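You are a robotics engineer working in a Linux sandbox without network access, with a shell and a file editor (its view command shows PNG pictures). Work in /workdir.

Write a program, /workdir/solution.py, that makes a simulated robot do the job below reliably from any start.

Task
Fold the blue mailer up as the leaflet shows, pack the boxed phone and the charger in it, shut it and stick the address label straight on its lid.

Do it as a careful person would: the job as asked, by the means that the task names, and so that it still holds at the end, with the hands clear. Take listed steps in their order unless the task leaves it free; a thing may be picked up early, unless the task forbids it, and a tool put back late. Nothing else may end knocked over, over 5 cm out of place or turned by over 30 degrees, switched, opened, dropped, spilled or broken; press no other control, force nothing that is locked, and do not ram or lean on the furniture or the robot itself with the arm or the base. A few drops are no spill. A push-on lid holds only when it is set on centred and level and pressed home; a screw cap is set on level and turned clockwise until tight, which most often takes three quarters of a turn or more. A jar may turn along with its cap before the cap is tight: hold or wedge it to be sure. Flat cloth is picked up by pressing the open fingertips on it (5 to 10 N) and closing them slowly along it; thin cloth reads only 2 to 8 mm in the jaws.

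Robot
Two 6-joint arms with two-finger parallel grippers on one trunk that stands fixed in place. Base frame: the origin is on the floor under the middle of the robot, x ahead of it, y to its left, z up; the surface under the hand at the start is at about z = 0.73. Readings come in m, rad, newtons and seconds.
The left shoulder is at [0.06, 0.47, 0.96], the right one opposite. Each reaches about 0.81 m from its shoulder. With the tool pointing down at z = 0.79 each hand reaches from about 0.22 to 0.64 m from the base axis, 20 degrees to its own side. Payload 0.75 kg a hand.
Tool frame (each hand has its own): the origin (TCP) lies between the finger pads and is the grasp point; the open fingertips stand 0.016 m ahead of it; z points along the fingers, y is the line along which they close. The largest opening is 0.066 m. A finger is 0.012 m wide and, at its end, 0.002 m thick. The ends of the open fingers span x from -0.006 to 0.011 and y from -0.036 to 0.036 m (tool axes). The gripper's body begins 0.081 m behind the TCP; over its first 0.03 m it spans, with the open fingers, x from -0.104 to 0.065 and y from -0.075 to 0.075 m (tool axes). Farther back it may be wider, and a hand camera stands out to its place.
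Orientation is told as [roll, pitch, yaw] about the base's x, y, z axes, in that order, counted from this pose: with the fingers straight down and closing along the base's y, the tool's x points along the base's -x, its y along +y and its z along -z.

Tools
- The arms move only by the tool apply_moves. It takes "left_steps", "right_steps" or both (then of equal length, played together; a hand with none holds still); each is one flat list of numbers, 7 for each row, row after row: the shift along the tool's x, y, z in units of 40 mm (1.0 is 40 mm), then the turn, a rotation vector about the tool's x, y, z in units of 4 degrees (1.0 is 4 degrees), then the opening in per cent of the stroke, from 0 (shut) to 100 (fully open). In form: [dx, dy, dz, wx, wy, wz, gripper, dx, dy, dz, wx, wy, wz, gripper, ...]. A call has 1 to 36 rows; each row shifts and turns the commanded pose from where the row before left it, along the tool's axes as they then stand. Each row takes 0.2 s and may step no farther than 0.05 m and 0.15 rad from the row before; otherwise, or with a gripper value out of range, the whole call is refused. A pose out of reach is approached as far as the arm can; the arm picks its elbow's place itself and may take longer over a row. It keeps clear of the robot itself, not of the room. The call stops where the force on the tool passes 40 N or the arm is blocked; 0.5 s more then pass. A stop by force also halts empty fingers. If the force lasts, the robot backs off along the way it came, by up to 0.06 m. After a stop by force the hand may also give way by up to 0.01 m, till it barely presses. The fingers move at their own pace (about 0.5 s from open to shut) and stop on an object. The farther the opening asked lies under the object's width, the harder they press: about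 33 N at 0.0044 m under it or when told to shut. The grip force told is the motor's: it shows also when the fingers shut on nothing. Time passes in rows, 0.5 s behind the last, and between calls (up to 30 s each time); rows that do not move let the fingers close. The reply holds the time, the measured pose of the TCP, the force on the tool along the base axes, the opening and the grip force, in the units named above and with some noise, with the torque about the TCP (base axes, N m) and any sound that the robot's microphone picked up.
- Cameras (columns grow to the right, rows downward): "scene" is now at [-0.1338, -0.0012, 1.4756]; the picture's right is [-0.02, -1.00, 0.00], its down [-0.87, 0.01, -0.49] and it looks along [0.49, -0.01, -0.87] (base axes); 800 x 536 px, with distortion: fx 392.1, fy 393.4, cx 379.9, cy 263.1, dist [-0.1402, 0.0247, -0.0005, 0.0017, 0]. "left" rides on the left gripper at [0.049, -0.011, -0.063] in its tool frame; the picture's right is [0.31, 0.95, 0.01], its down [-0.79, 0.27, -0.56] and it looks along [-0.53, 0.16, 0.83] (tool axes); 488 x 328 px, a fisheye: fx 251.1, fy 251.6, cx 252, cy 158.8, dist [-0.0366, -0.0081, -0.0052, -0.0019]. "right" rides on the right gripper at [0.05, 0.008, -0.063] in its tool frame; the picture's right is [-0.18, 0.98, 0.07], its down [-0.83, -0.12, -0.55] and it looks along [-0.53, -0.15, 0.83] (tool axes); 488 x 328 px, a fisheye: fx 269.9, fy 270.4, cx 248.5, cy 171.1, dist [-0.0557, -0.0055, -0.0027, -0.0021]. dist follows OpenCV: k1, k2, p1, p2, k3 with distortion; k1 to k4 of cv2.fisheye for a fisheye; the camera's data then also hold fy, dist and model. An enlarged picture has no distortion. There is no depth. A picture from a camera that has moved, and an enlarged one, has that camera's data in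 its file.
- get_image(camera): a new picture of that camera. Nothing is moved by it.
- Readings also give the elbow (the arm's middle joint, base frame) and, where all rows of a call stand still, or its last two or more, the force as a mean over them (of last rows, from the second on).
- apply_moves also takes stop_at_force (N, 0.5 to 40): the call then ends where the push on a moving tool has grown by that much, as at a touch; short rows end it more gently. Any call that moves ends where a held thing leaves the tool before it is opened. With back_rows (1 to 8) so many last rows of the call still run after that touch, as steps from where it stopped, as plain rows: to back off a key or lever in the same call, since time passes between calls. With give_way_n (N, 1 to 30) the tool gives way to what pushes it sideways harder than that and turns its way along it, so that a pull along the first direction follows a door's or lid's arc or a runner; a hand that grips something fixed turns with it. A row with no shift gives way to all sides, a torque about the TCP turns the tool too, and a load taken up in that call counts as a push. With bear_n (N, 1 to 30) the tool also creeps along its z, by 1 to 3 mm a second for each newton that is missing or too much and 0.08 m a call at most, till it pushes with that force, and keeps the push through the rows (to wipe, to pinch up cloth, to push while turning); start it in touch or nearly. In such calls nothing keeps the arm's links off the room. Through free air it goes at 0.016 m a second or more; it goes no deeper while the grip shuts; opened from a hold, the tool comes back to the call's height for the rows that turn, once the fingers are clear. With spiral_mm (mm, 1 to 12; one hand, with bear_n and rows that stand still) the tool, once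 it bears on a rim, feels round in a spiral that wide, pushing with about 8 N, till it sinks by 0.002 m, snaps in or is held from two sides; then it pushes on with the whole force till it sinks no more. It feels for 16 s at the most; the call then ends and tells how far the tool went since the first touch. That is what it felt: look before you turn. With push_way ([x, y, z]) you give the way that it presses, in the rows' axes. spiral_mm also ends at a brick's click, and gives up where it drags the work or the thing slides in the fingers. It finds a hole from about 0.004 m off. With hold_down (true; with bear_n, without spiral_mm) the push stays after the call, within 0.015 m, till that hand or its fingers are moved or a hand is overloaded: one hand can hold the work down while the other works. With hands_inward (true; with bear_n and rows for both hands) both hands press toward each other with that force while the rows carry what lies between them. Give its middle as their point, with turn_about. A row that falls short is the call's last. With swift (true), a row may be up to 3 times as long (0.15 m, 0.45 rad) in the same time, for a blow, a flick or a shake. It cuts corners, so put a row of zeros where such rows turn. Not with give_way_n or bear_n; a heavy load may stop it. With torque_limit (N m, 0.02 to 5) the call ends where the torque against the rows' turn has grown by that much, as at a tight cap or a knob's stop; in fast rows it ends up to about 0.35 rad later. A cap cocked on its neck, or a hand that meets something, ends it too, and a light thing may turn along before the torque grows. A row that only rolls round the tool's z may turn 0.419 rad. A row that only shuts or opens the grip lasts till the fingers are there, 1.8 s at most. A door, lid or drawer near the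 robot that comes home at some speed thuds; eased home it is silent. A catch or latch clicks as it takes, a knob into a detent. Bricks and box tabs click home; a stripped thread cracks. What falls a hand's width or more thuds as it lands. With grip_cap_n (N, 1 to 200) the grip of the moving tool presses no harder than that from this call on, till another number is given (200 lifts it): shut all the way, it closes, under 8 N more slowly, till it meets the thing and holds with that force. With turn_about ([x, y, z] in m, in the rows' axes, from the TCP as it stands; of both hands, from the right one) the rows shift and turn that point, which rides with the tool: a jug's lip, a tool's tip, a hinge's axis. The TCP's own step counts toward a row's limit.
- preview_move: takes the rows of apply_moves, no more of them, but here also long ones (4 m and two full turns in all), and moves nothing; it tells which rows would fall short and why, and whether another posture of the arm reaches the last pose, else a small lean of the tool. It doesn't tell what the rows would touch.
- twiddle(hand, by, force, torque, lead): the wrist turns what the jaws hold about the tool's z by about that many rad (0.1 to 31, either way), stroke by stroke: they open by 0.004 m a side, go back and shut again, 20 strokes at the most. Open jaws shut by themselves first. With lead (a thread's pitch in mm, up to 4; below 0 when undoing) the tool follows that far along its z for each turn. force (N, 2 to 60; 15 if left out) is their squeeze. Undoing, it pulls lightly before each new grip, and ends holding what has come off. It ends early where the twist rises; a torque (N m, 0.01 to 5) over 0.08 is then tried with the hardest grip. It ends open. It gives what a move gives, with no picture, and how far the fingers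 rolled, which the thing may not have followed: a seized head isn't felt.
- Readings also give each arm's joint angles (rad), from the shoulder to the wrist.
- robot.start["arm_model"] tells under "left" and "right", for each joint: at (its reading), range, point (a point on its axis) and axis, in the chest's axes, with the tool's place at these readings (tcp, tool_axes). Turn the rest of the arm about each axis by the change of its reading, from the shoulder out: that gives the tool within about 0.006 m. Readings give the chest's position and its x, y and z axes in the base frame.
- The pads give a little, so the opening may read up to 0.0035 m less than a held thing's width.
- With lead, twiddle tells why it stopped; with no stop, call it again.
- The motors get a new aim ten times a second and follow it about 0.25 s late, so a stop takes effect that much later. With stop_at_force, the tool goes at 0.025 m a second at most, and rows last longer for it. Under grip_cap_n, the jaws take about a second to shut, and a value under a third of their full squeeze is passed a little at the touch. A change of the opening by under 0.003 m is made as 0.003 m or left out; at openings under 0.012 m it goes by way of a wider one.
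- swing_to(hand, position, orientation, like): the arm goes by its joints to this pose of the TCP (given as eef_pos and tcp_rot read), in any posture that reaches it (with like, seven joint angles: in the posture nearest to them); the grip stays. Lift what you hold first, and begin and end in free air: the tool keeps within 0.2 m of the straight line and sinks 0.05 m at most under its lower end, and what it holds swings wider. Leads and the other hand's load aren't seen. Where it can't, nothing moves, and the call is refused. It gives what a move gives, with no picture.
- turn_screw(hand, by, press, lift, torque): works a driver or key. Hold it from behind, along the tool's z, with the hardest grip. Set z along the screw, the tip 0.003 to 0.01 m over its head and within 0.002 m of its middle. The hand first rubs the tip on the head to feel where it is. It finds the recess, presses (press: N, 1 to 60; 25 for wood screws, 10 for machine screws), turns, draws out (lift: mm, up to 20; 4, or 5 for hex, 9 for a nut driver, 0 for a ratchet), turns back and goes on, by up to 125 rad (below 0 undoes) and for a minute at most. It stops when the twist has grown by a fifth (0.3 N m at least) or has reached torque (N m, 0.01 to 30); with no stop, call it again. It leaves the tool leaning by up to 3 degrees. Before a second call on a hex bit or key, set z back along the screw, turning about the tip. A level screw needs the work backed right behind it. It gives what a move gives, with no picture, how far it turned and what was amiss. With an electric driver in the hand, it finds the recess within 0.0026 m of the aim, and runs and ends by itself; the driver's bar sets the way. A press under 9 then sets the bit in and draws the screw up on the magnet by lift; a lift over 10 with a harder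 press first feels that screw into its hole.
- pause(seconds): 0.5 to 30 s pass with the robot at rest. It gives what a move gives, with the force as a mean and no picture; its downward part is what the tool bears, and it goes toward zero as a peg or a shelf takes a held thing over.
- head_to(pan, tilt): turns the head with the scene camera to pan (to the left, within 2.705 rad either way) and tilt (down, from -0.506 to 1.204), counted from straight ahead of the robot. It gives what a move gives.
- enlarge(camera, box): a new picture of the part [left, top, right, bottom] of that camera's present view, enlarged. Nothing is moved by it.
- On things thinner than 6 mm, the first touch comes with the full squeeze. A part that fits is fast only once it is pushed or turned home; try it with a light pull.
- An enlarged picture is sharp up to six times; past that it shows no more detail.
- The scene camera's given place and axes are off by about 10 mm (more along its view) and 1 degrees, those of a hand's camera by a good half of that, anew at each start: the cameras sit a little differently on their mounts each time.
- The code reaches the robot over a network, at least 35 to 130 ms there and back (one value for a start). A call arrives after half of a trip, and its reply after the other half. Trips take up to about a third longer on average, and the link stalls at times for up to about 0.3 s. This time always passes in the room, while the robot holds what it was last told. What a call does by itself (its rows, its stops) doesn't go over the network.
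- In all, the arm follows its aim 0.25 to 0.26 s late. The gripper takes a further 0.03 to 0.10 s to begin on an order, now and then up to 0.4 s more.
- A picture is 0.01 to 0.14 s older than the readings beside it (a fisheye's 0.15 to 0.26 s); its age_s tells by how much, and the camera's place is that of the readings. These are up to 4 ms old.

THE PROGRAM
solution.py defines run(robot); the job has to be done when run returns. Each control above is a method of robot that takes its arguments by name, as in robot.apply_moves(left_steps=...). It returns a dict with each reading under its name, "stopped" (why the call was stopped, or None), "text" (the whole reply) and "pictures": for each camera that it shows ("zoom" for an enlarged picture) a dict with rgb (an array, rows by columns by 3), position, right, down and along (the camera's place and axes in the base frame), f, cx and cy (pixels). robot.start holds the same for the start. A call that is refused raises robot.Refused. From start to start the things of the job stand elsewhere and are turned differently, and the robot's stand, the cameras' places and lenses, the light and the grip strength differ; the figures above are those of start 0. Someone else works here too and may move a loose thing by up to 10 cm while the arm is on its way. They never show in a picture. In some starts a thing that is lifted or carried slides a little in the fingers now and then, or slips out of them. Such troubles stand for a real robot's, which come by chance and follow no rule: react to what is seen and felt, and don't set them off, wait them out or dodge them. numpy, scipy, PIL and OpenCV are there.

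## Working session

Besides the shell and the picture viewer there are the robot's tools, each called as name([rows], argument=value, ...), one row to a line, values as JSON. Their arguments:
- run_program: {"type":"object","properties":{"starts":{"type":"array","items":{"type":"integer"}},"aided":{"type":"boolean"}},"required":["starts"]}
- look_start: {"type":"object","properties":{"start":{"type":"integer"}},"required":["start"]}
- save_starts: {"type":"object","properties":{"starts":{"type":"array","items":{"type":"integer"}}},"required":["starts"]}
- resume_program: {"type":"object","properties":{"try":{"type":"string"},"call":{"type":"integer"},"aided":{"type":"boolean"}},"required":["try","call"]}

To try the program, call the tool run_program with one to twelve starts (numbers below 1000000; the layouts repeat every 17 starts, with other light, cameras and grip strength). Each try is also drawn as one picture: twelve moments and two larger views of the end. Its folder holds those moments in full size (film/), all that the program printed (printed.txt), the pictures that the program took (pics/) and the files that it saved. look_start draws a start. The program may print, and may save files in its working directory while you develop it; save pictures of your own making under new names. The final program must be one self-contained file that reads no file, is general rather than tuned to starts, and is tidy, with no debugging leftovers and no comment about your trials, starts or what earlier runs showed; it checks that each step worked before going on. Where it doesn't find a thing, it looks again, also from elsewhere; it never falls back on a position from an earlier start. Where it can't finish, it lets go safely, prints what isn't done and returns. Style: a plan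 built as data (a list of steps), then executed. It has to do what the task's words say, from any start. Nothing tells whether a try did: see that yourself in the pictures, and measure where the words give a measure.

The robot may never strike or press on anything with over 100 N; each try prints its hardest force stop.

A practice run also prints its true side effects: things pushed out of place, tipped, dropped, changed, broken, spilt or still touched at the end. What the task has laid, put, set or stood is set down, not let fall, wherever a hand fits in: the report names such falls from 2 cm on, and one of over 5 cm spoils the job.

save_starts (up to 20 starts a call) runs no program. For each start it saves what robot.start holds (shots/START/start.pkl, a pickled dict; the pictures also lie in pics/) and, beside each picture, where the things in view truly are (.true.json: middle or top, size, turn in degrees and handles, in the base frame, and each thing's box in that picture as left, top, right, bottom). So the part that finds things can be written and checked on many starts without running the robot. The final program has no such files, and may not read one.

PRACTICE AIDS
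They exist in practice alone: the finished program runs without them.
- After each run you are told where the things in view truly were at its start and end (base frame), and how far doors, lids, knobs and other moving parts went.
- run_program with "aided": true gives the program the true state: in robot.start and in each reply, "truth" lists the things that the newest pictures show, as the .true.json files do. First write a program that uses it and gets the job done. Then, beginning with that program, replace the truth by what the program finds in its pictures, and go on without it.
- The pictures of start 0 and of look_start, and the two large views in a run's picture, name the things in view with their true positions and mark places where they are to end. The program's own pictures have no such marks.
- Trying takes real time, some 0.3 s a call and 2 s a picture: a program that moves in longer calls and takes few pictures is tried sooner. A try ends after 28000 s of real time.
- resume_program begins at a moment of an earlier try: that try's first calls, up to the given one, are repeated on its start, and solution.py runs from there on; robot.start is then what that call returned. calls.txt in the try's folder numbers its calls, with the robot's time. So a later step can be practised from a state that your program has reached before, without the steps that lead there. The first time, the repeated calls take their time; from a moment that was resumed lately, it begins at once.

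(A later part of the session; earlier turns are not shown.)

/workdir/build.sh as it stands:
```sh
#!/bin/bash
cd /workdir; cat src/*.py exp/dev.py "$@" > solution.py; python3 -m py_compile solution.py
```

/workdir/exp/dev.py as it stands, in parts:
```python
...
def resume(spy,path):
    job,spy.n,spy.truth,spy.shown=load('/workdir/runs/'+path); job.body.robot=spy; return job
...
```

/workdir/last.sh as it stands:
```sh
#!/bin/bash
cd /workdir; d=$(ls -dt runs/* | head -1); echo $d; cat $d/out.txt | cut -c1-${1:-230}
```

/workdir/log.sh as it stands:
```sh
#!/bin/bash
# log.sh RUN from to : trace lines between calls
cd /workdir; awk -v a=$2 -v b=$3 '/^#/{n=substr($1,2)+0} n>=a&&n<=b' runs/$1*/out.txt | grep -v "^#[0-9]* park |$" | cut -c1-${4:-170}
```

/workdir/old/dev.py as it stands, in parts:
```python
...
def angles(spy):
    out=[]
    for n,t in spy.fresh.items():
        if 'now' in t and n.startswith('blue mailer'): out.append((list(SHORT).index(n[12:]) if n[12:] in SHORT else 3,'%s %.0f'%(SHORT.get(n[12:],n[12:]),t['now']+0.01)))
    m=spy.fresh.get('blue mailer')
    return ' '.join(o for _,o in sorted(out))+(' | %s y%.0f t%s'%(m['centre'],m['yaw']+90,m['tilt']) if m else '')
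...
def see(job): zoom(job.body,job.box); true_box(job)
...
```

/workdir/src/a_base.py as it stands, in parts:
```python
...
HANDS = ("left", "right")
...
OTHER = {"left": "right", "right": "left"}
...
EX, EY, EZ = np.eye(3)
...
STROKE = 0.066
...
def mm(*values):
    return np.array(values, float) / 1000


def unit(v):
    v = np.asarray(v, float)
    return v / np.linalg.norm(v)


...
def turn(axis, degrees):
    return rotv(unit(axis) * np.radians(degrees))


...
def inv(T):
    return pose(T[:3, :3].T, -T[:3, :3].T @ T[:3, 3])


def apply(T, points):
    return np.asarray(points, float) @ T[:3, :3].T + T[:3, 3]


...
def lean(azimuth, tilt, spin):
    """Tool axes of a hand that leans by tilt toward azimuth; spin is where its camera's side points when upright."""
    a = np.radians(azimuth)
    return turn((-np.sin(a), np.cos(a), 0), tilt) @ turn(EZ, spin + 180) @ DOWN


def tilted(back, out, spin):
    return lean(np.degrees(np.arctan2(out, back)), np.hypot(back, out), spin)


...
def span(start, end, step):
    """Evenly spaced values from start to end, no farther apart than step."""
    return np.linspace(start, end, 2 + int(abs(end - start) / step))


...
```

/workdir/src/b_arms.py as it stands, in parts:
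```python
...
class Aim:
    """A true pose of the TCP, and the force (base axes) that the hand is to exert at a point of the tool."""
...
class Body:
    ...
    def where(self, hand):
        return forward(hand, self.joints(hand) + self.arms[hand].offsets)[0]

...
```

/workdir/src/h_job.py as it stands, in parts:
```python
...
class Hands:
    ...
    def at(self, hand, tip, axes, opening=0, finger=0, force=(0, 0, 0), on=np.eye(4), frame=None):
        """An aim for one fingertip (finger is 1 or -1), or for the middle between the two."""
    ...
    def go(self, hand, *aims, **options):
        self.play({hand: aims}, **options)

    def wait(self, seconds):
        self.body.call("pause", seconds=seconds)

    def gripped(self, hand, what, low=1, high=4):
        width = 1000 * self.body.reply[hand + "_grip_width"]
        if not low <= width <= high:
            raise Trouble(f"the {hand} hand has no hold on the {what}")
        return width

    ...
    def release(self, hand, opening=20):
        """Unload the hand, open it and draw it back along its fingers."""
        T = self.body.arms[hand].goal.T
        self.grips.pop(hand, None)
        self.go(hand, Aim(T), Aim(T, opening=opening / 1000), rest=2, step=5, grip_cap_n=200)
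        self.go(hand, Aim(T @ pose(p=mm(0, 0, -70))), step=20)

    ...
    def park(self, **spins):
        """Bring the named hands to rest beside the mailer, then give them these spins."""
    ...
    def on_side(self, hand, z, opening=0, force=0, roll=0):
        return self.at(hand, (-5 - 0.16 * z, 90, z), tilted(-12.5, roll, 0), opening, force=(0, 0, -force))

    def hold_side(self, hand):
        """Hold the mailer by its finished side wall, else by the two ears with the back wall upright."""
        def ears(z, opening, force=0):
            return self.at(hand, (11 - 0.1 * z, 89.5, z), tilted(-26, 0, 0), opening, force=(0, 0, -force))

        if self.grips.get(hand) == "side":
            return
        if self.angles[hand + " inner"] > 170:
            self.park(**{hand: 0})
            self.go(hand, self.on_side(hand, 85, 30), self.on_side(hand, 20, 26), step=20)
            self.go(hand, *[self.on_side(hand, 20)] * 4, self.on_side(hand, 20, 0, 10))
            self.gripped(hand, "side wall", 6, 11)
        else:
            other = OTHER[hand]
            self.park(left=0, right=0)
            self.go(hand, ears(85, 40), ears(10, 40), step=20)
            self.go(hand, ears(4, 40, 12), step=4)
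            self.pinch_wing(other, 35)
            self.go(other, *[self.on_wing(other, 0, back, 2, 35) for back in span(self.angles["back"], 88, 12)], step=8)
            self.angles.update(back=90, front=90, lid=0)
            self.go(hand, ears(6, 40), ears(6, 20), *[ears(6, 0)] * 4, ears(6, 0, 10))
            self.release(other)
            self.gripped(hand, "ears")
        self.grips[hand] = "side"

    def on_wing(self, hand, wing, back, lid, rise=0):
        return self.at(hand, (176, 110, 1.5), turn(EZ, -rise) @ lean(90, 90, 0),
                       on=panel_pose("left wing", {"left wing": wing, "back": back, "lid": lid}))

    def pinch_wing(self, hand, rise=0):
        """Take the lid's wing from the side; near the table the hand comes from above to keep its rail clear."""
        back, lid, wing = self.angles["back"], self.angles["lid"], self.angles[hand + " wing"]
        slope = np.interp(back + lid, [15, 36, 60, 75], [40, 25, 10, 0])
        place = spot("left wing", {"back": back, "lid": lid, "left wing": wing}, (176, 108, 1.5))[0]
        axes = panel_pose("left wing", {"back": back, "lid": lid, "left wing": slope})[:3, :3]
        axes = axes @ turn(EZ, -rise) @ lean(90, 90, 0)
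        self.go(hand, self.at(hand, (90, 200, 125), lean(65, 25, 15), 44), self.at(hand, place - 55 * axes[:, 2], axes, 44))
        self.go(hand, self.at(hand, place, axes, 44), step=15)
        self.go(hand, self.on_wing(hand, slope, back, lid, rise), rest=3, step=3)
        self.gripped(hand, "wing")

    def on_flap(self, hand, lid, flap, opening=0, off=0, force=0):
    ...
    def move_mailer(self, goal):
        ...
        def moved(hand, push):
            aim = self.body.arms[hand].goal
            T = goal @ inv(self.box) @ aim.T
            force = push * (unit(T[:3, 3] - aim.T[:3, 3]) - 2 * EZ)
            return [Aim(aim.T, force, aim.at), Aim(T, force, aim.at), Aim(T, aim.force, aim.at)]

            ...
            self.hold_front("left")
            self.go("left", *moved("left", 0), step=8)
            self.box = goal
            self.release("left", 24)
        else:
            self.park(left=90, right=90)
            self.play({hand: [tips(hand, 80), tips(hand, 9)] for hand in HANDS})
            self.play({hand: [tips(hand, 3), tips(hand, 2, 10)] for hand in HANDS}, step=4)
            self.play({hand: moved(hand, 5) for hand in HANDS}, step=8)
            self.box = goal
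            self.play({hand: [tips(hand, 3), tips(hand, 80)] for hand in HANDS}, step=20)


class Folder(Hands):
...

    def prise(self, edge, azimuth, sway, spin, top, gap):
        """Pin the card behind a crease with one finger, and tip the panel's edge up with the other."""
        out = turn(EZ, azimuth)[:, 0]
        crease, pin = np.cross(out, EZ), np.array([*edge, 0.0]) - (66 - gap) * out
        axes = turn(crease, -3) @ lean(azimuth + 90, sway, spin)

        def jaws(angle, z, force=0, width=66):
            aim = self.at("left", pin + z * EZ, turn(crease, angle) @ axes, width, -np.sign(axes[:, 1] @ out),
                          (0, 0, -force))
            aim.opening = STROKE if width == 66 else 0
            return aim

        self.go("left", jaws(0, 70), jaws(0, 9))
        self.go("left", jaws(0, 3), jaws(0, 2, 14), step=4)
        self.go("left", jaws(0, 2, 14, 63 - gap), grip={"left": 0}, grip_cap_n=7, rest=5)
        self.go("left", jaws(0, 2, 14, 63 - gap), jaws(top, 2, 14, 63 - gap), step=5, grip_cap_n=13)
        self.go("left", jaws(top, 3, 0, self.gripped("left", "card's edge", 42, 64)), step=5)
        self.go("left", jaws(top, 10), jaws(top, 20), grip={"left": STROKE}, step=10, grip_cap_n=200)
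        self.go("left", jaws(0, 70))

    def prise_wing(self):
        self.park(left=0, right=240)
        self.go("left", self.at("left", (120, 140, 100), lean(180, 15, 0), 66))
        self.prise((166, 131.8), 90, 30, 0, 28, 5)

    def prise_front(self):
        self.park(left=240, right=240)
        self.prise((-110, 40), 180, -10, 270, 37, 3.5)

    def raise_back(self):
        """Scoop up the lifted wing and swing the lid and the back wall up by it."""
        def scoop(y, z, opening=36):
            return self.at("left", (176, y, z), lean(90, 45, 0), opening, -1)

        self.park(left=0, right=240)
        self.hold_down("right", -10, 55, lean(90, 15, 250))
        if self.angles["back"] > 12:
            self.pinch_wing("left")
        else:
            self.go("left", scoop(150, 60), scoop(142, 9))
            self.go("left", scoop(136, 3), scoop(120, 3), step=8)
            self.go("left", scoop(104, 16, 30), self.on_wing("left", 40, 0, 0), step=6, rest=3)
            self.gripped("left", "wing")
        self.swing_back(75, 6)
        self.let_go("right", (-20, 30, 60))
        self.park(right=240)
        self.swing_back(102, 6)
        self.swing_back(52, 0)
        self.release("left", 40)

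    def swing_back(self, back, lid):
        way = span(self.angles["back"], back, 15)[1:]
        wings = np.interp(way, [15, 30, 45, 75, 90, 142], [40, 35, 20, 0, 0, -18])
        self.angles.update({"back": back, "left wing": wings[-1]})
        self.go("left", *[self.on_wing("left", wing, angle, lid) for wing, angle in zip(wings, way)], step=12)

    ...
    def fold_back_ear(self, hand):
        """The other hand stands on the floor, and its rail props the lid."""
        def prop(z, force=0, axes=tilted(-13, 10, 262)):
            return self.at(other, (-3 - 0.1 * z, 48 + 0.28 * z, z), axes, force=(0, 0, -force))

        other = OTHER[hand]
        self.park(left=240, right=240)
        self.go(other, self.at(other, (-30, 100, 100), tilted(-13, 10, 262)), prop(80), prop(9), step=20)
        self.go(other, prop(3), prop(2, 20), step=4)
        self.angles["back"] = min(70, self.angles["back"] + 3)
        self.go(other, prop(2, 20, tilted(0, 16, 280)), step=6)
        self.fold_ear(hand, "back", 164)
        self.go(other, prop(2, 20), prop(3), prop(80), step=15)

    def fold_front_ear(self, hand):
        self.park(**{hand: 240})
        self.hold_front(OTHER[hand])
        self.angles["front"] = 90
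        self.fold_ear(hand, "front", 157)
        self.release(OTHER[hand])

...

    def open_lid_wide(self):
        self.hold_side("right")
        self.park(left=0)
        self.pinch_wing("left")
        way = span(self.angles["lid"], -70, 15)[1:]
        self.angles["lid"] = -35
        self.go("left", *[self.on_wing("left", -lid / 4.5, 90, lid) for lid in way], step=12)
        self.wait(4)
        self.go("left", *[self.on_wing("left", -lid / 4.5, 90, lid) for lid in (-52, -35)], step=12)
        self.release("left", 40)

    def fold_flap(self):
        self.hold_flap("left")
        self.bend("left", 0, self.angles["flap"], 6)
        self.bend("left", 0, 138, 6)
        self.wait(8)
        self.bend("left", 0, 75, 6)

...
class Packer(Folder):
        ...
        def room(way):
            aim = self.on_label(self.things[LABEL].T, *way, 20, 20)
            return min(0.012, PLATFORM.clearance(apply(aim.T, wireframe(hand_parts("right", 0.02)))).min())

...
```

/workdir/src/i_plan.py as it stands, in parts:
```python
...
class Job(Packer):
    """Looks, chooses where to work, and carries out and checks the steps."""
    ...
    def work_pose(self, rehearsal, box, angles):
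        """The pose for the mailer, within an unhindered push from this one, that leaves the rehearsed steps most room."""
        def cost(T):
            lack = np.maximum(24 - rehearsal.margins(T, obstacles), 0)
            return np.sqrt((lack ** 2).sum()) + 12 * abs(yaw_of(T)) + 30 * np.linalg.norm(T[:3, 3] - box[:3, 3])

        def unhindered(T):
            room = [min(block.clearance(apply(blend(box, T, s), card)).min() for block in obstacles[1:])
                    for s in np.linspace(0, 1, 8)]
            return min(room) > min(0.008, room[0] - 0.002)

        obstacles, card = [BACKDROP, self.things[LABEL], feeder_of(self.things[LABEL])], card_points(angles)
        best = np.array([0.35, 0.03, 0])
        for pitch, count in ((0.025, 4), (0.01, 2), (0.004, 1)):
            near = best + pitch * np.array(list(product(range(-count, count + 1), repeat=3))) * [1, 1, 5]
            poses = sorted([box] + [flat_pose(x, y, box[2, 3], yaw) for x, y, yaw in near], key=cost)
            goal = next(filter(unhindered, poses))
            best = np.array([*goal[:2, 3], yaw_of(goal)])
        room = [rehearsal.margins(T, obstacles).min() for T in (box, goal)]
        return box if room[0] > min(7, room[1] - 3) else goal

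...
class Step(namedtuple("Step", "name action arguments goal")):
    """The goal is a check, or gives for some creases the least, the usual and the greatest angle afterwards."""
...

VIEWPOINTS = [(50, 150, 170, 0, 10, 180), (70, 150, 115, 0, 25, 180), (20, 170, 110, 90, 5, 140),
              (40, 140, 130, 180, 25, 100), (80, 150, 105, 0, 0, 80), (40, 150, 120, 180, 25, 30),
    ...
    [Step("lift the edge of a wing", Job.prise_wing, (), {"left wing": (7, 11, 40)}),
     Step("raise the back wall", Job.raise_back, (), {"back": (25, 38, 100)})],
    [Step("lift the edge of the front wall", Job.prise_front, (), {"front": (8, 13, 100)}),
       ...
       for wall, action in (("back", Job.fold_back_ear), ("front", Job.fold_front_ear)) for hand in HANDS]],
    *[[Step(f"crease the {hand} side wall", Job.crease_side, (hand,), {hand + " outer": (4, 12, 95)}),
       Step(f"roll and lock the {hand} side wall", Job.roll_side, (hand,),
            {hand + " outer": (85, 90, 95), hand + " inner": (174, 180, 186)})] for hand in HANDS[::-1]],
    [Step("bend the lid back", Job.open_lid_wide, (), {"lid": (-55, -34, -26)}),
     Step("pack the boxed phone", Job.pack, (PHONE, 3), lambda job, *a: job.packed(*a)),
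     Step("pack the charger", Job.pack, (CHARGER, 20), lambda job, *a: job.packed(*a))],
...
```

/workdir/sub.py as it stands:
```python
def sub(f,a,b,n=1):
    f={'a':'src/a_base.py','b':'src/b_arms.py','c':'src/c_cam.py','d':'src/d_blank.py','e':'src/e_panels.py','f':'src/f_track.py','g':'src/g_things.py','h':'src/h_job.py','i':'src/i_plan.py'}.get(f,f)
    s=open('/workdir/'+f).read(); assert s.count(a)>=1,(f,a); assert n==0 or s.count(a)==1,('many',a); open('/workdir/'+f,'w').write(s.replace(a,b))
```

```bash
cd /workdir && ./log.sh 054_start8 76 200 200
```

```text
#76 move_mailer L[87 119 3] e[-4 0 1] F[-4 3 20] g0.0 R[56 -129 2] e[-1 -4 0] F[-4 -5 18] g0.0 | B38 L0 box(360 3 728 y1 t0)
#77 move_mailer L[19 121 80] e[-1 -2 0] F[-1 1 -3] g0.0 R[19 -125 78] e[-1 -2 -2] F[1 -1 -3] g0.0 |
#79 see {} 
#80 move_mailer L[20 122 10] e[0 -1 1] F[1 0 2] g0.0 R[20 -123 12] e[0 0 3] F[-1 0 2] g0.0 |
#81 move_mailer L[18 123 3] e[-2 0 1] F[-1 2 16] g0.0 R[19 -123 3] e[-1 0 1] F[1 0 13] g0.0 |
#82 move_mailer L[24 124 3] e[-4 2 1] F[-3 5 16] g0.0 R[20 -123 2] e[-1 0 0] F[1 0 10] g0.0 | box(362 2 728 y1 t0)
#83 move_mailer L[19 121 79] e[-1 -2 -1] F[-1 1 -2] g0.0 R[19 -123 78] e[-1 0 -2] F[1 0 -3] g0.0 |
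#85 see {} 
#87 prise L[-50 39 9] e[-2 -1 0] F[-1 1 0] g64.4 |
#88 prise L[-49 39 3] e[-2 -1 1] F[3 -1 15] g64.1 |
#89 prise L[-52 39 2] e[-4 -1 0] F[-4 3 16] g59.0 | box(360 3 728 y1 t0)
#90 prise L[-52 38 3] e[-5 -2 1] F[-8 5 18] g55.8 | F38
#91 prise L[-46 38 7] e[2 -2 4] F[-1 -1 -2] g33.8 | F14 box(365 2 728 y0 t0)
#92 prise L[-49 40 20] e[-2 0 0] F[2 -3 -2] g65.9 |
#93 prise L[-48 39 70] e[0 -1 0] F[3 -5 -1] g65.9 |
#95 see {'front': 14} 
STEP 3 fold the front wall up call 95 t 190
#96 hold_down R[32 -13 10] e[0 -1 1] F[-3 -4 1] g28.8 |
#97 hold_down R[33 -12 3] e[1 0 1] F[3 3 18] g28.8 |
#98 fold_front L[-114 41 28] e[0 -1 1] F[0 0 1] g64.8 |
#99 fold_front L[-114 41 4] e[-1 -1 1] F[-1 3 2] g64.8 |
#100 fold_front L[-14 42 33] e[3 0 5] F[-6 5 12] g30.6 | F139 lfe-7 rfe-7 box(368 1 728 y0 t0)
#102 fold_front L[-65 41 42] e[-1 -1 -1] F[-1 2 -2] g29.9 | F84 lfe-0 rfe-0
#103 let_go L[-49 73 103] e[0 -1 0] F[4 -5 -3] g29.9 |
#104 let_go R[36 -49 72] e[4 0 1] F[4 3 -2] g28.8 |
#106 see {'front': 84} 
STEP 4 fold the back wall up call 106 t 230
#108 hold_down R[-23 -56 7] e[-1 -1 -2] F[-2 -3 2] g0.0 |
#109 hold_down R[-21 -54 2] e[1 1 0] F[1 1 24] g0.0 | box(369 3 728 y0 t0)
#111 pinch_wing L[135 159 98] e[1 1 -1] F[-2 0 2] g42.8 |
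#112 pinch_wing L[147 107 81] e[0 -1 -1] F[-4 2 2] g42.8 |
#113 pinch_wing L[143 106 85] e[0 -1 -2] F[5 -3 -6] g1.8 | L-2 lw24
#114 swing_back L[61 109 123] e[1 -1 -3] F[5 -2 -8] g1.8 | B83 L5 lw1
#115 let_go R[-28 -86 81] e[3 1 -1] F[3 4 -2] g0.0 | box(368 3 731 y0 t2)
#116 park | F81 B81
#117 swing_back L[-49 107 76] e[4 -1 5] F[3 -1 -1] g1.8 | F83 B140 L14 lbe-3 lw-16
#119 swing_back L[58 110 124] e[0 0 -2] F[-4 1 2] g1.8 | B86 L2 lbe-1 lw1 box(367 3 729 y0 t1)
#120 release L[58 110 122] e[1 0 -2] F[-4 1 3] g40.0 | B82
#121 release L[58 179 124] e[1 -1 0] F[5 -1 -5] g40.0 |
#124 see {'back': 82} 
STEP 5 fold the left back ear in call 124 t 308
#126 fold_back_ear R[-3 -52 8] e[1 -1 -1] F[-2 -4 2] g0.0 |
#127 fold_back_ear R[-2 -50 2] e[1 -2 0] F[2 -2 22] g0.0 |
#128 fold_back_ear R[-1 -51 2] e[3 -2 0] F[-2 -5 21] g0.0 | B74
#129 fold_ear L[80 126 30] e[0 -1 1] F[-4 3 2] g60.8 |
#130 fold_ear L[56 58 42] e[3 0 2] F[-4 6 2] g0.0 | B64 L-0 lbe158 lw29
#132 fold_ear L[18 109 91] e[1 -1 0] F[3 -4 -3] g9.4 | lbe93
#134 fold_back_ear R[-9 -71 79] e[2 0 -1] F[4 4 -2] g0.0 |
#136 see {'left back ear': None} 
STEP 6 fold the right back ear in call 136 t 350
#137 fold_back_ear L[-2 51 9] e[2 0 0] F[-3 4 3] g0.0 |
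#138 fold_back_ear L[-2 49 2] e[1 1 0] F[1 -1 18] g0.0 |
#139 fold_back_ear L[-1 50 3] e[2 1 1] F[-1 4 18] g0.0 |
#140 fold_ear R[84 -128 27] e[1 -2 -1] F[-2 -4 3] g61.2 |
#141 fold_ear R[58 -59 40] e[4 -1 0] F[-3 -5 2] g0.0 | B60 rbe164 rw29 box(367 5 728 y-1 t0)
#143 fold_ear R[22 -109 92] e[2 1 0] F[3 4 -3] g7.9 | B62 rbe96
#144 park | lw22
#145 fold_back_ear L[-11 69 80] e[0 -1 0] F[3 -5 -3] g0.0 |
#147 see {'right back ear': 96} 
STEP 7 fold the left front ear in call 147 t 386
#148 hold_front R[-52 -53 22] e[0 -1 0] F[-2 -2 1] g25.9 |
#149 hold_front R[-51 -51 22] e[1 1 0] F[1 3 14] g1.8 | F90
#150 fold_ear L[-70 126 38] e[0 -1 0] F[-3 4 2] g0.0 |
#151 fold_ear L[-27 62 38] e[-2 -2 0] F[-3 5 2] g0.0 | lfe156
#153 fold_ear L[-22 114 82] e[1 0 0] F[2 -5 -4] g0.0 | lfe91
#155 release R[-51 -53 22] e[1 1 0] F[0 0 -3] g19.8 | F84 B64
#156 release R[-49 -74 88] e[3 1 0] F[3 4 -2] g19.8 |
#158 see {'left front ear': 91} 
STEP 8 fold the right front ear in call 158 t 418
#159 hold_front L[-51 50 24] e[1 -2 2] F[-3 4 1] g25.6 |
#160 hold_front L[-52 50 24] e[0 -3 2] F[1 -3 15] g1.8 | F90
#161 fold_ear R[-69 -128 36] e[0 -1 -2] F[-2 -3 3] g0.0 |
#162 fold_ear R[-27 -62 37] e[-2 2 -1] F[-3 -5 2] g0.0 | rfe156
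#164 fold_ear R[-20 -113 80] e[3 0 -1] F[4 4 -2] g0.0 | rfe91
#166 release L[-49 49 26] e[3 -6 5] F[-1 1 -2] g19.8 | F84
#167 release L[-50 75 89] e[2 -1 1] F[3 -4 -3] g19.8 |
#169 see {'right front ear': 91} 
STEP 9 crease the right side wall call 169 t 450
#170 hold_front L[-51 49 23] e[1 -3 1] F[-2 3 3] g24.8 |
#171 hold_front L[-50 48 23] e[2 -4 1] F[5 -6 18] g1.8 | F90 box(369 5 728 y1 t0)
#172 move_mailer L[-43 105 23] e[0 -3 1] F[3 -4 17] g1.8 | B65 box(371 56 728 y-6 t0)
#173 release L[-51 51 23] e[1 -3 2] F[-2 1 -4] g23.8 | F84
#174 release L[-52 74 88] e[0 -2 0] F[4 -4 -3] g23.8 |
#176 see {} 
#178 hold_side L[10 88 10] e[0 -1 0] F[-2 3 2] g40.7 |
#179 hold_side L[10 89 4] e[-1 0 0] F[-1 1 17] g40.7 |
#181 pinch_wing R[103 -149 151] e[3 0 1] F[1 0 2] g44.3 |
#182 pinch_wing R[95 -105 120] e[3 0 0] F[-4 -3 1] g44.3 |
#183 pinch_wing R[101 -109 116] e[0 1 0] F[-5 -1 2] g1.8 | rw6
#184 hold_side R[53 -109 126] e[4 1 0] F[4 3 -2] g1.8 | B87 L5 rw-0
#185 hold_side L[10 90 6] e[0 0 0] F[1 -2 9] g1.8 | B91 L1 lfe88 lbe87 rw2 box(373 55 728 y-4 t0)
#186 release R[53 -111 124] e[4 0 -1] F[3 1 -3] g19.8 | rw12
#187 release R[50 -167 163] e[2 1 -2] F[3 3 -3] g19.8 |
#189 hold_down R[-18 -143 12] e[2 2 3] F[0 1 1] g0.0 |
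#190 hold_down R[-19 -144 2] e[1 1 0] F[-3 -6 19] g0.0 |
#191 crease_side L[-2 -89 -5] e[-2 5 -5] F[-4 8 3] g1.8 | ro33 box(372 41 779 y-3 t33)
#192 crease_side L[-1 -93 0] e[-1 0 0] F[2 -4 -2] g1.8 | ro6 box(373 55 739 y-3 t6)
#193 let_go R[-20 -164 72] e[2 1 0] F[2 4 -2] g0.0 | ro11
#194 crease_side L[8 91 4] e[-2 1 -2] F[0 1 8] g1.8 | box(374 55 728 y-2 t0)
#196 see {'right outer': None} 
STEP 10 roll and lock the right side wall call 196 t 531
#198 roll_side R[-17 -225 12] e[1 -2 0] F[-2 -3 2] g0.0 |
#199 roll_side R[-15 -220 5] e[3 -8 -2] F[-5 -15 4] g0.0 | B93 box(375 57 728 y-2 t0)
#200 roll_side R[-16 -63 93] e[-1 1 -2] F[-3 -5 0] g0.0 | L-1 rw19
```

```bash
cd /workdir && cat > /tmp/e.py <<'EOF'
from sub import sub
s=open('src/h_job.py').read()
a=s.index('    def prise(self'); b=s.index('    def prise_wing')
s=s[:a]+'''    def prise(self, edge, azimuth, sway, spin, top, gap):
        """Pin the card behind a crease with one finger, and tip the panel's edge up with the other."""
        out = turn(EZ, azimuth)[:, 0]
        crease, pin, axes = np.cross(out, EZ), np.array([*edge, 0.0]) - (66 - gap) * out, lean(azimuth + 90, sway, spin)
        inner = -np.sign(axes[:, 1] @ out)

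        def jaws(angle, z, force=0, width=66, opening=None):
            aim = self.at("left", pin + z * EZ, turn(crease, angle) @ axes, width, inner, (0, 0, -force))
            aim.opening = (width if opening is None else opening) / 1000
            return aim

        def slant():
            return np.degrees(np.arcsin(-inner * self.body.where("left")[2, 1]))

        level = -3
        self.go("left", jaws(level, 70), jaws(level, 9))
        self.go("left", jaws(level, 3), jaws(level, 2, 14), step=4)
        print('slant',slant())
        self.go("left", jaws(level, 2, 14, 63 - gap, 0), grip={"left": 0}, grip_cap_n=7, rest=5)
        print('slant',slant())
        self.go("left", *[jaws(angle, 2, 14, 63 - gap, 0) for angle in (level, top)], step=5, grip_cap_n=13)
        width = self.gripped("left", "card's edge", 42, 64)
        self.go("left", jaws(top, 3, 0, width), grip={"left": width / 1000}, step=5)
        self.go("left", jaws(top, 10), jaws(top, 20), grip={"left": STROKE}, step=10, grip_cap_n=200)
        self.go("left", jaws(level, 70))

'''+s[b:]
open('src/h_job.py','w').write(s)
sub('h','90, 30, 0, 28, 5)','90, 30, 0, 25, 5)'); sub('h','270, 37, 3.5)','270, 34, 3.5)')
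EOF
python3 - <<'EOF'
import sys; sys.path.insert(0,'/workdir'); exec(open('/tmp/e.py').read())
EOF
for s in 5 13 14; do echo == $s; grep -E "prise|see \{'(left wing|front)'" runs/054_start$s/out.txt | grep -v " 70\] \| 71\] \| 69\] " | cut -c1-140; done
```

```text
== 5
#65 prise_wing L[119 140 101] e[-1 0 1] F[-4 3 1] g64.8 |
#66 prise L[166 70 10] e[0 -1 1] F[-3 3 3] g64.8 |
#67 prise L[165 68 7] e[-1 -2 5] F[-2 0 20] g64.8 |
#68 prise L[169 78 6] e[3 7 4] F[-8 11 24] g49.3 | box(301 68 732 y-2 t0)
#69 prise L[160 72 -7] e[-6 1 -9] F[-1 1 8] g0.0 | box(296 72 732 y0 t0)
#75 see {'left wing': None} 
== 13
#65 prise_wing L[119 141 100] e[-1 1 0] F[-3 5 0] g64.6 |
#66 prise L[165 71 8] e[-1 0 -1] F[-3 4 2] g64.6 |
#67 prise L[164 70 6] e[-2 -1 4] F[-3 2 22] g64.6 |
#68 prise L[166 73 6] e[0 2 4] F[-8 11 23] g56.8 | box(312 -20 722 y4 t0)
#69 prise L[167 76 4] e[1 5 2] F[-4 10 21] g47.3 | lw28
#70 prise L[170 66 19] e[4 -5 16] F[3 -4 -1] g18.7 | lw9 box(312 -24 722 y4 t0)
#71 prise L[165 74 19] e[-1 3 -1] F[3 -5 -3] g65.6 |
#74 see {'left wing': None} 
#99 prise L[-49 43 6] e[-2 3 -3] F[-3 4 2] g64.9 |
#100 prise L[-49 41 4] e[-1 1 2] F[1 1 20] g64.9 |
#101 prise L[-52 41 4] e[-5 1 2] F[-8 9 23] g63.6 |
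#102 prise L[-49 41 0] e[-1 1 -2] F[-2 2 14] g42.5 | F7 box(366 -13 722 y1 t0)
#103 prise L[-44 37 11] e[3 -3 8] F[-4 3 0] g12.9 | box(362 -11 721 y2 t0)
#104 prise L[-48 40 20] e[0 0 0] F[5 -5 -2] g66.0 | box(364 -11 721 y2 t0)
#107 see {'front': 7} 
#108 prise L[-50 43 6] e[-3 3 -3] F[-3 4 2] g64.6 |
#109 prise L[-49 40 4] e[-2 0 2] F[2 0 18] g64.6 | box(365 -13 721 y2 t0)
#110 prise L[-53 40 4] e[-5 0 2] F[-7 5 27] g62.2 |
#111 prise L[-54 38 4] e[-7 -2 2] F[-9 7 21] g55.4 | F43
#112 prise L[-44 38 10] e[3 -2 7] F[-1 0 0] g20.4 | F18 box(376 -11 721 y3 t0)
#113 prise L[-50 42 16] e[-2 2 -4] F[5 -6 -4] g66.0 |
#114 prise L[-49 40 67] e[-1 0 -3] F[2 -6 -1] g66.0 |
#118 see {'front': 18} 
#143 see {'front': 88} 
== 14
#56 prise_wing L[121 140 100] e[1 0 0] F[-3 4 1] g64.8 |
#57 prise L[165 70 7] e[-1 0 -2] F[-4 3 3] g64.8 |
#58 prise L[166 70 3] e[0 -1 1] F[-2 1 24] g65.2 |
#59 prise L[166 73 3] e[0 3 1] F[-9 10 22] g63.6 |
#60 prise L[167 75 2] e[1 4 0] F[-5 8 20] g54.4 | lw32
#61 prise L[166 71 5] e[0 1 2] F[-1 0 -2] g36.4 | lw11 box(314 61 735 y-3 t0)
#62 prise L[167 71 19] e[1 0 -1] F[5 -5 -3] g66.0 |
#65 see {'left wing': None} 
#90 prise L[-47 39 7] e[0 -1 -2] F[1 -1 2] g64.8 |
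#91 prise L[-48 40 2] e[-1 0 0] F[0 2 19] g64.4 |
#92 prise L[-52 40 2] e[-4 0 0] F[-9 9 23] g62.0 |
#93 prise L[-47 40 -3] e[0 0 -5] F[0 2 9] g41.2 | F8
#99 see {'front': 7} 
#114 prise L[-49 40 7] e[-1 0 -2] F[0 -2 2] g64.8 |
#115 prise L[-49 41 2] e[-2 1 0] F[1 1 18] g64.4 |
#116 prise L[-53 41 2] e[-6 1 0] F[-6 5 19] g61.2 | box(363 24 735 y0 t0)
#117 prise L[-53 39 2] e[-5 -1 0] F[-8 8 19] g55.2 | F43
#118 prise L[-46 38 7] e[1 -2 4] F[-2 2 -1] g28.4 | F18 box(372 22 735 y0 t0)
#119 prise L[-47 39 20] e[1 -1 0] F[3 -5 -3] g66.0 |
#120 prise L[-48 40 68] e[0 0 -2] F[3 -5 -2] g66.0 |
#122 see {'front': 18} 
#147 see {'front': 81} 
```

```bash
cd /workdir && grep -E "STEP|see " runs/054_start5/out.txt | head; ./log.sh 054_start5 56 66; cat > exp/r.py <<'EOF'
def main(robot):
    job=resume(robot,'054_start5/ck_0.pkl'); self=job; job.see()
    self.park(left=0, right=240)
    self.go("left", self.at("left", (120, 140, 100), lean(180, 15, 0), 66))
    edge, azimuth, sway, spin, top, gap=(166, 131.8), 90, 30, 0, 25, 5
    out = turn(EZ, azimuth)[:, 0]
    crease, pin, axes = np.cross(out, EZ), np.array([*edge, 0.0]) - (66 - gap) * out, lean(azimuth + 90, sway, spin)
    inner = -np.sign(axes[:, 1] @ out)
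    def jaws(angle, z, force=0, width=66, opening=None):
        aim = self.at("left", pin + z * EZ, turn(crease, angle) @ axes, width, inner, (0, 0, -force))
        aim.opening = (width if opening is None else opening) / 1000
        return aim
    def rep(a):
        T=inv(job.box)@job.body.where('left'); print(a,'slant %.1f'%np.degrees(np.arcsin(-inner*T[2,1])),'in',1000*apply(T,mm(2,inner*33,16)),'out',1000*apply(T,mm(2,-inner*33,16)),np.array(job.body.reply['left_moment'])*10)
    self.go('left',jaws(3,70),jaws(3,9)); rep('air')
    self.go('left',jaws(3,3),step=4); rep('air')
    for a in (3,1,-1,-2,-3,-4,-6,-4,-3,-2,-1,0,1):
        self.go('left',jaws(a,2,14),step=4); rep(a)
EOF
./build.sh exp/truth.py exp/r.py
```

```text
#56 see {} 
STEP 0 lift the edge of a wing call 56 t 83
#63 see {} 
#75 see {'left wing': None} 
STEP 1 raise the back wall call 75 t 126
#90 see {'back': np.float64(0.0)} 
#97 see {} 
#113 see {'back': np.float64(0.0)} 
#128 see {'back': np.float64(0.0)} 
#135 see {} 
#56 see {} 
STEP 0 lift the edge of a wing call 56 t 83
#58 move_mailer L[40 122 10] e[0 -1 1] F[0 1 2] g0.0 R[40 -124 9] e[0 -1 0] F[0 1 2] g0.0 |
#59 move_mailer L[39 122 4] e[-1 -1 2] F[-3 2 16] g0.0 R[40 -125 3] e[0 -2 1] F[0 -5 24] g0.0 |
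#60 move_mailer L[-28 119 4] e[5 -1 2] F[1 -2 3] g0.0 R[116 -73 4] e[-5 -2 2] F[-2 -5 17] g0.0 | box(299 69 732 y-1 t0)
#61 move_mailer L[40 124 80] e[0 1 0] F[-2 1 -5] g0.0 R[40 -122 81] e[0 1 1] F[0 1 -2] g0.0 |
#63 see {} 
#65 prise_wing L[119 140 101] e[-1 0 1] F[-4 3 1] g64.8 |
#66 prise L[166 70 10] e[0 -1 1] F[-3 3 3] g64.8 |
```

resume_program(try="054_start5", call=56, aided=true)

```text
start 5: the program ran to its end; ended at 104 s after 18 calls; force stops 0; side effects: post box lid is still touched; picture: runs/058_start5/film.png
truly, at the start (base frame, m): blue mailer middle [0.294, 0.073, 0.732], turned -123.0 degrees; boxed phone middle [0.418, 0.439, 0.739], turned -101.0 degrees; blue mailer inside top [0.297, 0.071, 0.734], turned -123.0 degrees; charger middle [0.267, 0.32, 0.739], turned 128.0 degrees; address label middle [0.428, -0.215, 0.806], turned -114.0 degrees; blue mailer right outer wall middle [0.227, -0.031, 0.732], turned to -0.0 degrees (shut 90.0, open 0.0); blue mailer right back ear middle [0.3, -0.065, 0.732], turned to 0.0 degrees (shut 90.0, open 0.0); blue mailer back wall middle [0.362, 0.029, 0.732], turned to -0.0 degrees (shut 90.0, open 0.0); blue mailer right wall top middle [0.21, -0.059, 0.732], turned to -0.0 degrees (shut 90.0, open 0.0); blue mailer right front ear middle [0.166, 0.021, 0.732], turned to -0.0 degrees (shut 90.0, open 0.0); blue mailer right inner wall middle [0.192, -0.086, 0.732], turned to -0.0 degrees (shut 90.0, open 0.0); blue mailer front wall middle [0.226, 0.116, 0.732], turned to 0.0 degrees (shut 90.0, open 0.0); blue mailer right lid wing middle [0.373, -0.101, 0.732], turned to 0.0 degrees (shut 90.0, open 0.0); blue mailer lid middle [0.429, -0.014, 0.732], turned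 to -0.0 degrees (shut 90.0, open 0.0); blue mailer left back ear middle [0.421, 0.124, 0.732], turned to 0.0 degrees (shut 90.0, open 0.0); blue mailer left inner wall middle [0.395, 0.231, 0.732], turned to -0.0 degrees (shut 90.0, open 0.0)
truly, at the end (base frame, m): blue mailer middle [0.295, 0.073, 0.732], turned -123.0 degrees; boxed phone middle [0.503, 0.44, 0.739], turned -100.0 degrees; blue mailer inside top [0.298, 0.07, 0.734], turned -123.0 degrees; charger middle [0.3, 0.413, 0.739], turned 128.0 degrees; address label middle [0.428, -0.215, 0.806], turned -114.0 degrees; blue mailer left lid wing middle [0.486, 0.073, 0.732], turned to 0.1 degrees (shut 90.0, open 0.0); blue mailer left back ear middle [0.423, 0.124, 0.732], turned to 0.1 degrees (shut 90.0, open 0.0); blue mailer lid middle [0.43, -0.014, 0.732], turned to 0.0 degrees (shut 90.0, open 0.0); blue mailer back wall middle [0.363, 0.029, 0.732], turned to 0.0 degrees (shut 90.0, open 0.0); blue mailer tuck flap middle [0.493, -0.055, 0.732], turned to 0.0 degrees (shut 90.0, open 0.0); blue mailer right inner wall middle [0.193, -0.085, 0.732], turned to -0.0 degrees (shut 90.0, open 0.0); blue mailer left outer wall middle [0.362, 0.176, 0.732], turned to 0.0 degrees (shut 90.0, open 0.0); blue mailer right wall top middle [0.21, -0.058, 0.732], turned to -0.0 degrees (shut 90.0, open 0.0); blue mailer left wall top middle [0.379, 0.204, 0.732], turned to -0.0 degrees (shut 90.0, open 0.0); blue mailer left inner wall middle [0.397, 0.23, 0.732], turned to -0.0 degrees (shut 90.0, open 0.0); blue mailer right outer wall middle [0.228, -0.031, 0.732], turned to 0.0 degrees (shut 90.0, open 0.0)
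truly, parts that move: blue mailer right outer wall turns from 90 (shut) to 0 (open) degrees: -0 at the start, -0 to -0 on the way, 0 at the end; blue mailer right back ear turns from 90 (shut) to 0 (open) degrees: 0 at the start, 0 to 0 on the way, 0 at the end; blue mailer back wall turns from 90 (shut) to 0 (open) degrees: -0 at the start, -0 to -0 on the way, 0 at the end; blue mailer right wall top turns from 90 (shut) to 0 (open) degrees: -0 at the start, -0 to -0 on the way, -0 at the end; blue mailer right front ear turns from 90 (shut) to 0 (open) degrees: -0 at the start, -0 to -0 on the way, -0 at the end; blue mailer right inner wall turns from 90 (shut) to 0 (open) degrees: -0 at the start, -0 to -0 on the way, -0 at the end; blue mailer front wall turns from 90 (shut) to 0 (open) degrees: 0 at the start, 0 to 0 on the way, 0 at the end; blue mailer right lid wing turns from 90 (shut) to 0 (open) degrees: 0 at the start, 0 to 0 on the way, 0 at the end
```

```bash
cd /workdir && ./last.sh
```

```text
runs/058_start5
#57 see {} 
#58 park |
#59 main L[119 140 101] e[-1 0 1] F[-6 1 0] g64.4 |
#60 main L[166 70 10] e[0 0 1] F[-5 1 2] g64.4 |
air slant 3.2 in [165.8  70.5   9.6] out [166.  136.4  13.2] [0.5 0.8 0.7]
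#61 main L[167 70 6] e[1 -1 3] F[-6 2 4] g64.4 |
air slant 3.1 in [167.3  69.8   6.3] out [167.5 135.7   9.8] [0.4 1.3 0.5]
#62 main L[167 70 6] e[1 -1 4] F[3 0 17] g64.8 |
3 slant 2.9 in [166.9  69.8   5.5] out [166.5 135.8   8.9] [-7.2  0.6  1.2]
#63 main L[168 70 5] e[2 -1 3] F[-3 2 21] g64.1 |
1 slant 1.3 in [167.5  70.    5.3] out [167.7 136.    6.8] [-4.5  4.1 -2.3]
#64 main L[167 70 6] e[1 -1 4] F[1 -1 17] g64.4 |
-1 slant -0.7 in [166.7  69.9   5.9] out [167.5 135.9   5.1] [ 4.  -1.9  3.2]
#65 main L[166 70 6] e[0 -1 4] F[-3 -1 19] g64.4 |
-2 slant -1.1 in [165.8  69.8   6.3] out [167.6 135.7   5. ] [ 5.1 -4.3  1.9]
#66 main L[166 70 7] e[0 -1 5] F[-4 -2 21] g64.4 |
-3 slant -1.6 in [165.8  70.    6.7] out [167.7 135.9   4.9] [ 7.2 -3.5  2.1]
#67 main L[166 70 8] e[0 -1 6] F[-5 -1 23] g64.4 |
-4 slant -3.1 in [166.3  70.    8.3] out [168.1 135.9   4.7] [ 7.8 -3.8  3. ]
#68 main L[168 70 10] e[2 -1 8] F[-9 0 30] g64.4 | box(296 73 732 y-33 t0)
-6 slant -4.9 in [167.9  69.9  10.3] out [170.1 135.7   4.7] [ 9.5 -4.7  3.9]
#69 main L[167 70 9] e[1 -1 7] F[0 -1 13] g64.4 |
-4 slant -2.9 in [167.3  69.8   8.6] out [169.8 135.7   5.3] [ 0.8 -4.4 -1.6]
#70 main L[167 70 7] e[1 -1 5] F[1 0 12] g64.4 |
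-3 slant -1.6 in [166.7  69.9   7.3] out [169.2 135.8   5.4] [ 0.9 -3.3 -1.6]
#71 main L[166 70 6] e[0 -1 4] F[0 -1 12] g64.4 |
-2 slant -0.8 in [166.4  70.    6.3] out [168.9 135.9   5.4] [-0.2 -3.4 -1.7]
#72 main L[166 70 6] e[0 0 4] F[-1 0 12] g64.4 |
-1 slant -0.2 in [166.3  70.4   5.7] out [167.3 136.4   5.4] [-2.3 -1.3 -0.6]
#73 main L[166 70 5] e[0 0 3] F[-6 1 16] g64.4 |
0 slant 0.4 in [166.5  70.4   5.4] out [166.5 136.4   5.8] [-5.3  2.5 -2.2]
#74 main L[167 70 5] e[1 -1 3] F[-7 2 20] g64.4 |
1 slant 1.1 in [166.6  70.2   5.3] out [166.5 136.1   6.6] [-7.   2.2 -1.4]
```

```bash
cd /workdir && cat > /tmp/e.py <<'EOF'
from sub import sub
s=open('src/h_job.py').read()
a=s.index('        def slant():'); b=s.index('        self.go("left", *[jaws(angle, 2, 14, 63 - gap, 0)')
s=s[:a]+'''        def outer_height():
            return apply(self.body.where("left"), mm(2, -33 * inner, 16))[2]

        self.go("left", jaws(-5, 70), jaws(-5, 14))
        self.go("left", jaws(-5, 7), jaws(-5, 6, 8), step=4)
        table = outer_height()
        self.go("left", jaws(3, 2, 14), step=4)
        level = np.clip(3 - np.degrees((outer_height() - table - 0.0003) / STROKE), -3, 1)
        self.go("left", jaws(level, 2, 14), step=4)
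        print('level',level,1000*(outer_height()-table))
        self.go("left", jaws(level, 2, 14, 63 - gap, 0), grip={"left": 0}, grip_cap_n=7, rest=5)
        print('level',level,1000*(outer_height()-table))
'''+s[b:]
open('src/h_job.py','w').write(s)
# raise_back
sub('h','''        self.swing_back(102, 6)
        self.swing_back(52, 0)''','''        self.swing_back(116, 6)
        self.wait(4)
        self.swing_back(58, 0)''')
sub('i','{"back": (25, 38, 100)}','{"back": (38, 50, 100)}')
sub('h','"back", 164)','"back", 173)'); sub('h','"front", 157)','"front", 167)')
sub('h','''            T = goal @ inv(self.box) @ aim.T
            force = push * (unit(T[:3, 3] - aim.T[:3, 3]) - 2 * EZ)
            return [Aim(aim.T, force, aim.at), Aim(T, force, aim.at), Aim(T, aim.force, aim.at)]''',
'''            T = goal @ inv(self.box) @ aim.T
            force = push * (0.75 * unit(T[:3, 3] - aim.T[:3, 3]) - EZ)
            return [Aim(aim.T, force, aim.at), Aim(T, force, aim.at), Aim(T, aim.force, aim.at)]''')
sub('h','moved(hand, 5)','moved(hand, 10)')
sub('i','room[0] > min(7, room[1] - 3)','room[0] > min(4, room[1] - 4)')
s=open('src/h_job.py').read()
a=s.index('    def hold_side(self'); b=s.index('    def on_wing')
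s=s[:a]+'''    def hold_side(self, hand):
        """Hold the mailer by its finished side wall, else by the two ears."""
        if self.grips.get(hand) == "side":
            return
        self.park(**{hand: 0})
        if self.angles[hand + " inner"] > 170:
            self.go(hand, self.on_side(hand, 85, 30), self.on_side(hand, 20, 26), step=20)
            self.go(hand, *[self.on_side(hand, 20)] * 4, self.on_side(hand, 20, 0, 10))
            self.gripped(hand, "side wall", 6, 11)
        else:
            self.clamp_ears(hand)
        self.grips[hand] = "side"

    def on_ears(self, hand, z, opening, force=0):
        return self.at(hand, (11 - 0.1 * z, 89.5, z), tilted(-26, 0, 0), opening, force=(0, 0, -force))

    def clamp_ears(self, hand):
        """Stand on the floor astride the ears, and shut on them while the other hand keeps the back wall upright."""
        other = OTHER[hand]
        if self.grips.get(other) != "side":
            self.park(**{other: 0})
        self.go(hand, self.on_ears(hand, 85, 40), self.on_ears(hand, 10, 40), step=20)
        self.go(hand, self.on_ears(hand, 9, 13), self.on_ears(hand, 9, 13), self.on_ears(hand, 4, 13, 12), step=4)
        if other not in self.grips:
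            self.pinch_wing(other, 35)
            lid = self.angles["lid"]
            self.go(other, *[self.on_wing(other, 0, back, lid + 2, 35) for back in span(self.angles["back"], 88, 12)], step=8)
        self.angles.update(back=88)
        self.go(hand, self.on_ears(hand, 4, 0, 12), rest=4)
        self.gripped(hand, "ears")

'''+s[b:]
a=s.index('    def open_lid_wide(self'); b=s.index('    def fold_flap')
s=s[:a]+'''    def open_lid_wide(self):
        """Bend the lid back, out of the way of the side walls and of the things that go in."""
        self.hold_side("right")
        if "left" not in self.grips:
            self.pinch_wing("left", 35)
        way = span(self.angles["lid"], -70, 15)[1:]
        self.angles["lid"] = -35
        self.go("left", *[self.on_wing("left", -lid / 4.5, 88, lid, 35) for lid in way], step=12)
        self.wait(4)
        self.go("left", *[self.on_wing("left", -lid / 4.5, 88, lid, 35) for lid in (-52, -35)], step=12)
        self.release("left", 40)

'''+s[b:]
open('src/h_job.py','w').write(s)
sub('h','''rise), rest=3, step=3)
''','''rise), rest=3, step=3)
        self.grips[hand] = "wing"
''')
sub('i','''    *[[Step(f"crease the {hand} side wall", Job.crease_side, (hand,), {hand + " outer": (4, 12, 95)}),
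       Step(f"roll and lock the {hand} side wall", Job.roll_side, (hand,),
            {hand + " outer": (85, 90, 95), hand + " inner": (174, 180, 186)})] for hand in HANDS[::-1]],
    [Step("bend the lid back", Job.open_lid_wide, (), {"lid": (-55, -34, -26)}),
     Step("pack''','''    [Step("bend the lid back", Job.open_lid_wide, (), {"lid": (-55, -34, -26)}), *side_steps("right")],
    side_steps("left"),
    [Step("pack''')
sub('i','''VIEWPOINTS = [''','''def side_steps(hand):
    return [Step(f"crease the {hand} side wall", Job.crease_side, (hand,), {hand + " outer": (4, 12, 95)}),
            Step(f"roll and lock the {hand} side wall", Job.roll_side, (hand,),
                 {hand + " outer": (85, 90, 95), hand + " inner": (174, 180, 186)})]


VIEWPOINTS = [''')
EOF
python3 /dev/stdin <<'EOF'
import sys; sys.path.insert(0,'/workdir'); exec(open('/tmp/e.py').read())
EOF
python3 dry.py 8 v | sed -n '/bend the lid/,/pack the boxed/p'
```

```text
bend the lid back 420
 pose bend the lid back 380 60 11 | plat12
  hold_front<move_mailer:88 l fing -0(lf2/left front ear)
  clamp_ears<hold_side:117 r body 2(rroot2/front)
  clamp_ears<hold_side:118 r body -0(rroot2/front)
  clamp_ears<hold_side:124 r fing -2(rf1/right front ear) body -2(rroot1/right front ear)
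crease the right side wall 495
 pose crease the right side  379 55 -7 | 
  release<park:53 r body -2(rroot1/right front ear)
  hold_front<move_mailer:88 l fing -0(lf2/left front ear)
  clamp_ears<hold_side:117 l body 2(lroot1/front)
  clamp_ears<hold_side:118 l body -0(lroot1/front)
  clamp_ears<hold_side:124 l fing -2(lf2/left front ear) body -2(lroot2/left front ear)
  crease_side<carry_out:362 l body -2(lroot2/left front ear)
  crease_side<carry_out:363 l body 6(lroot1/left front ear)
  let_go<crease_side:47 r fing -1(rf1/right outer)
  crease_side<carry_out:365 l body -2(lroot2/left front ear)
roll and lock the right side wall 587
  roll_side<carry_out:391 r body 3(rroot2/front)
  roll_side<carry_out:393 r body 2(rroot1/right top)
  roll_side<carry_out:397 r body 3(rroot1/right top)
  roll_side<carry_out:397 r body 3(rroot2/front)
  roll_side<carry_out:397 r body 3(rroot2/front)
  release<roll_side:53 r body 6(rroot1/right top)
crease the left side wall 622
 pose crease the left side w 381 -21 0 | 
  release<park:53 l body -2(lroot2/left front ear)
  hold_side<move_mailer:103 r fing -5(rf1/right outer)
  let_go<crease_side:47 l fing -1(lf1/left outer)
roll and lock the left side wall 662
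  roll_side<carry_out:391 l body 3(lroot1/front)
  roll_side<carry_out:393 l body 2(lroot2/left top)
  roll_side<carry_out:397 l body 3(lroot1/left top)
  roll_side<carry_out:397 l body 3(lroot1/front)
  roll_side<carry_out:397 l body 3(lroot1/front)
  release<roll_side:53 l body 6(lroot1/left top)
pack the boxed phone 696
```

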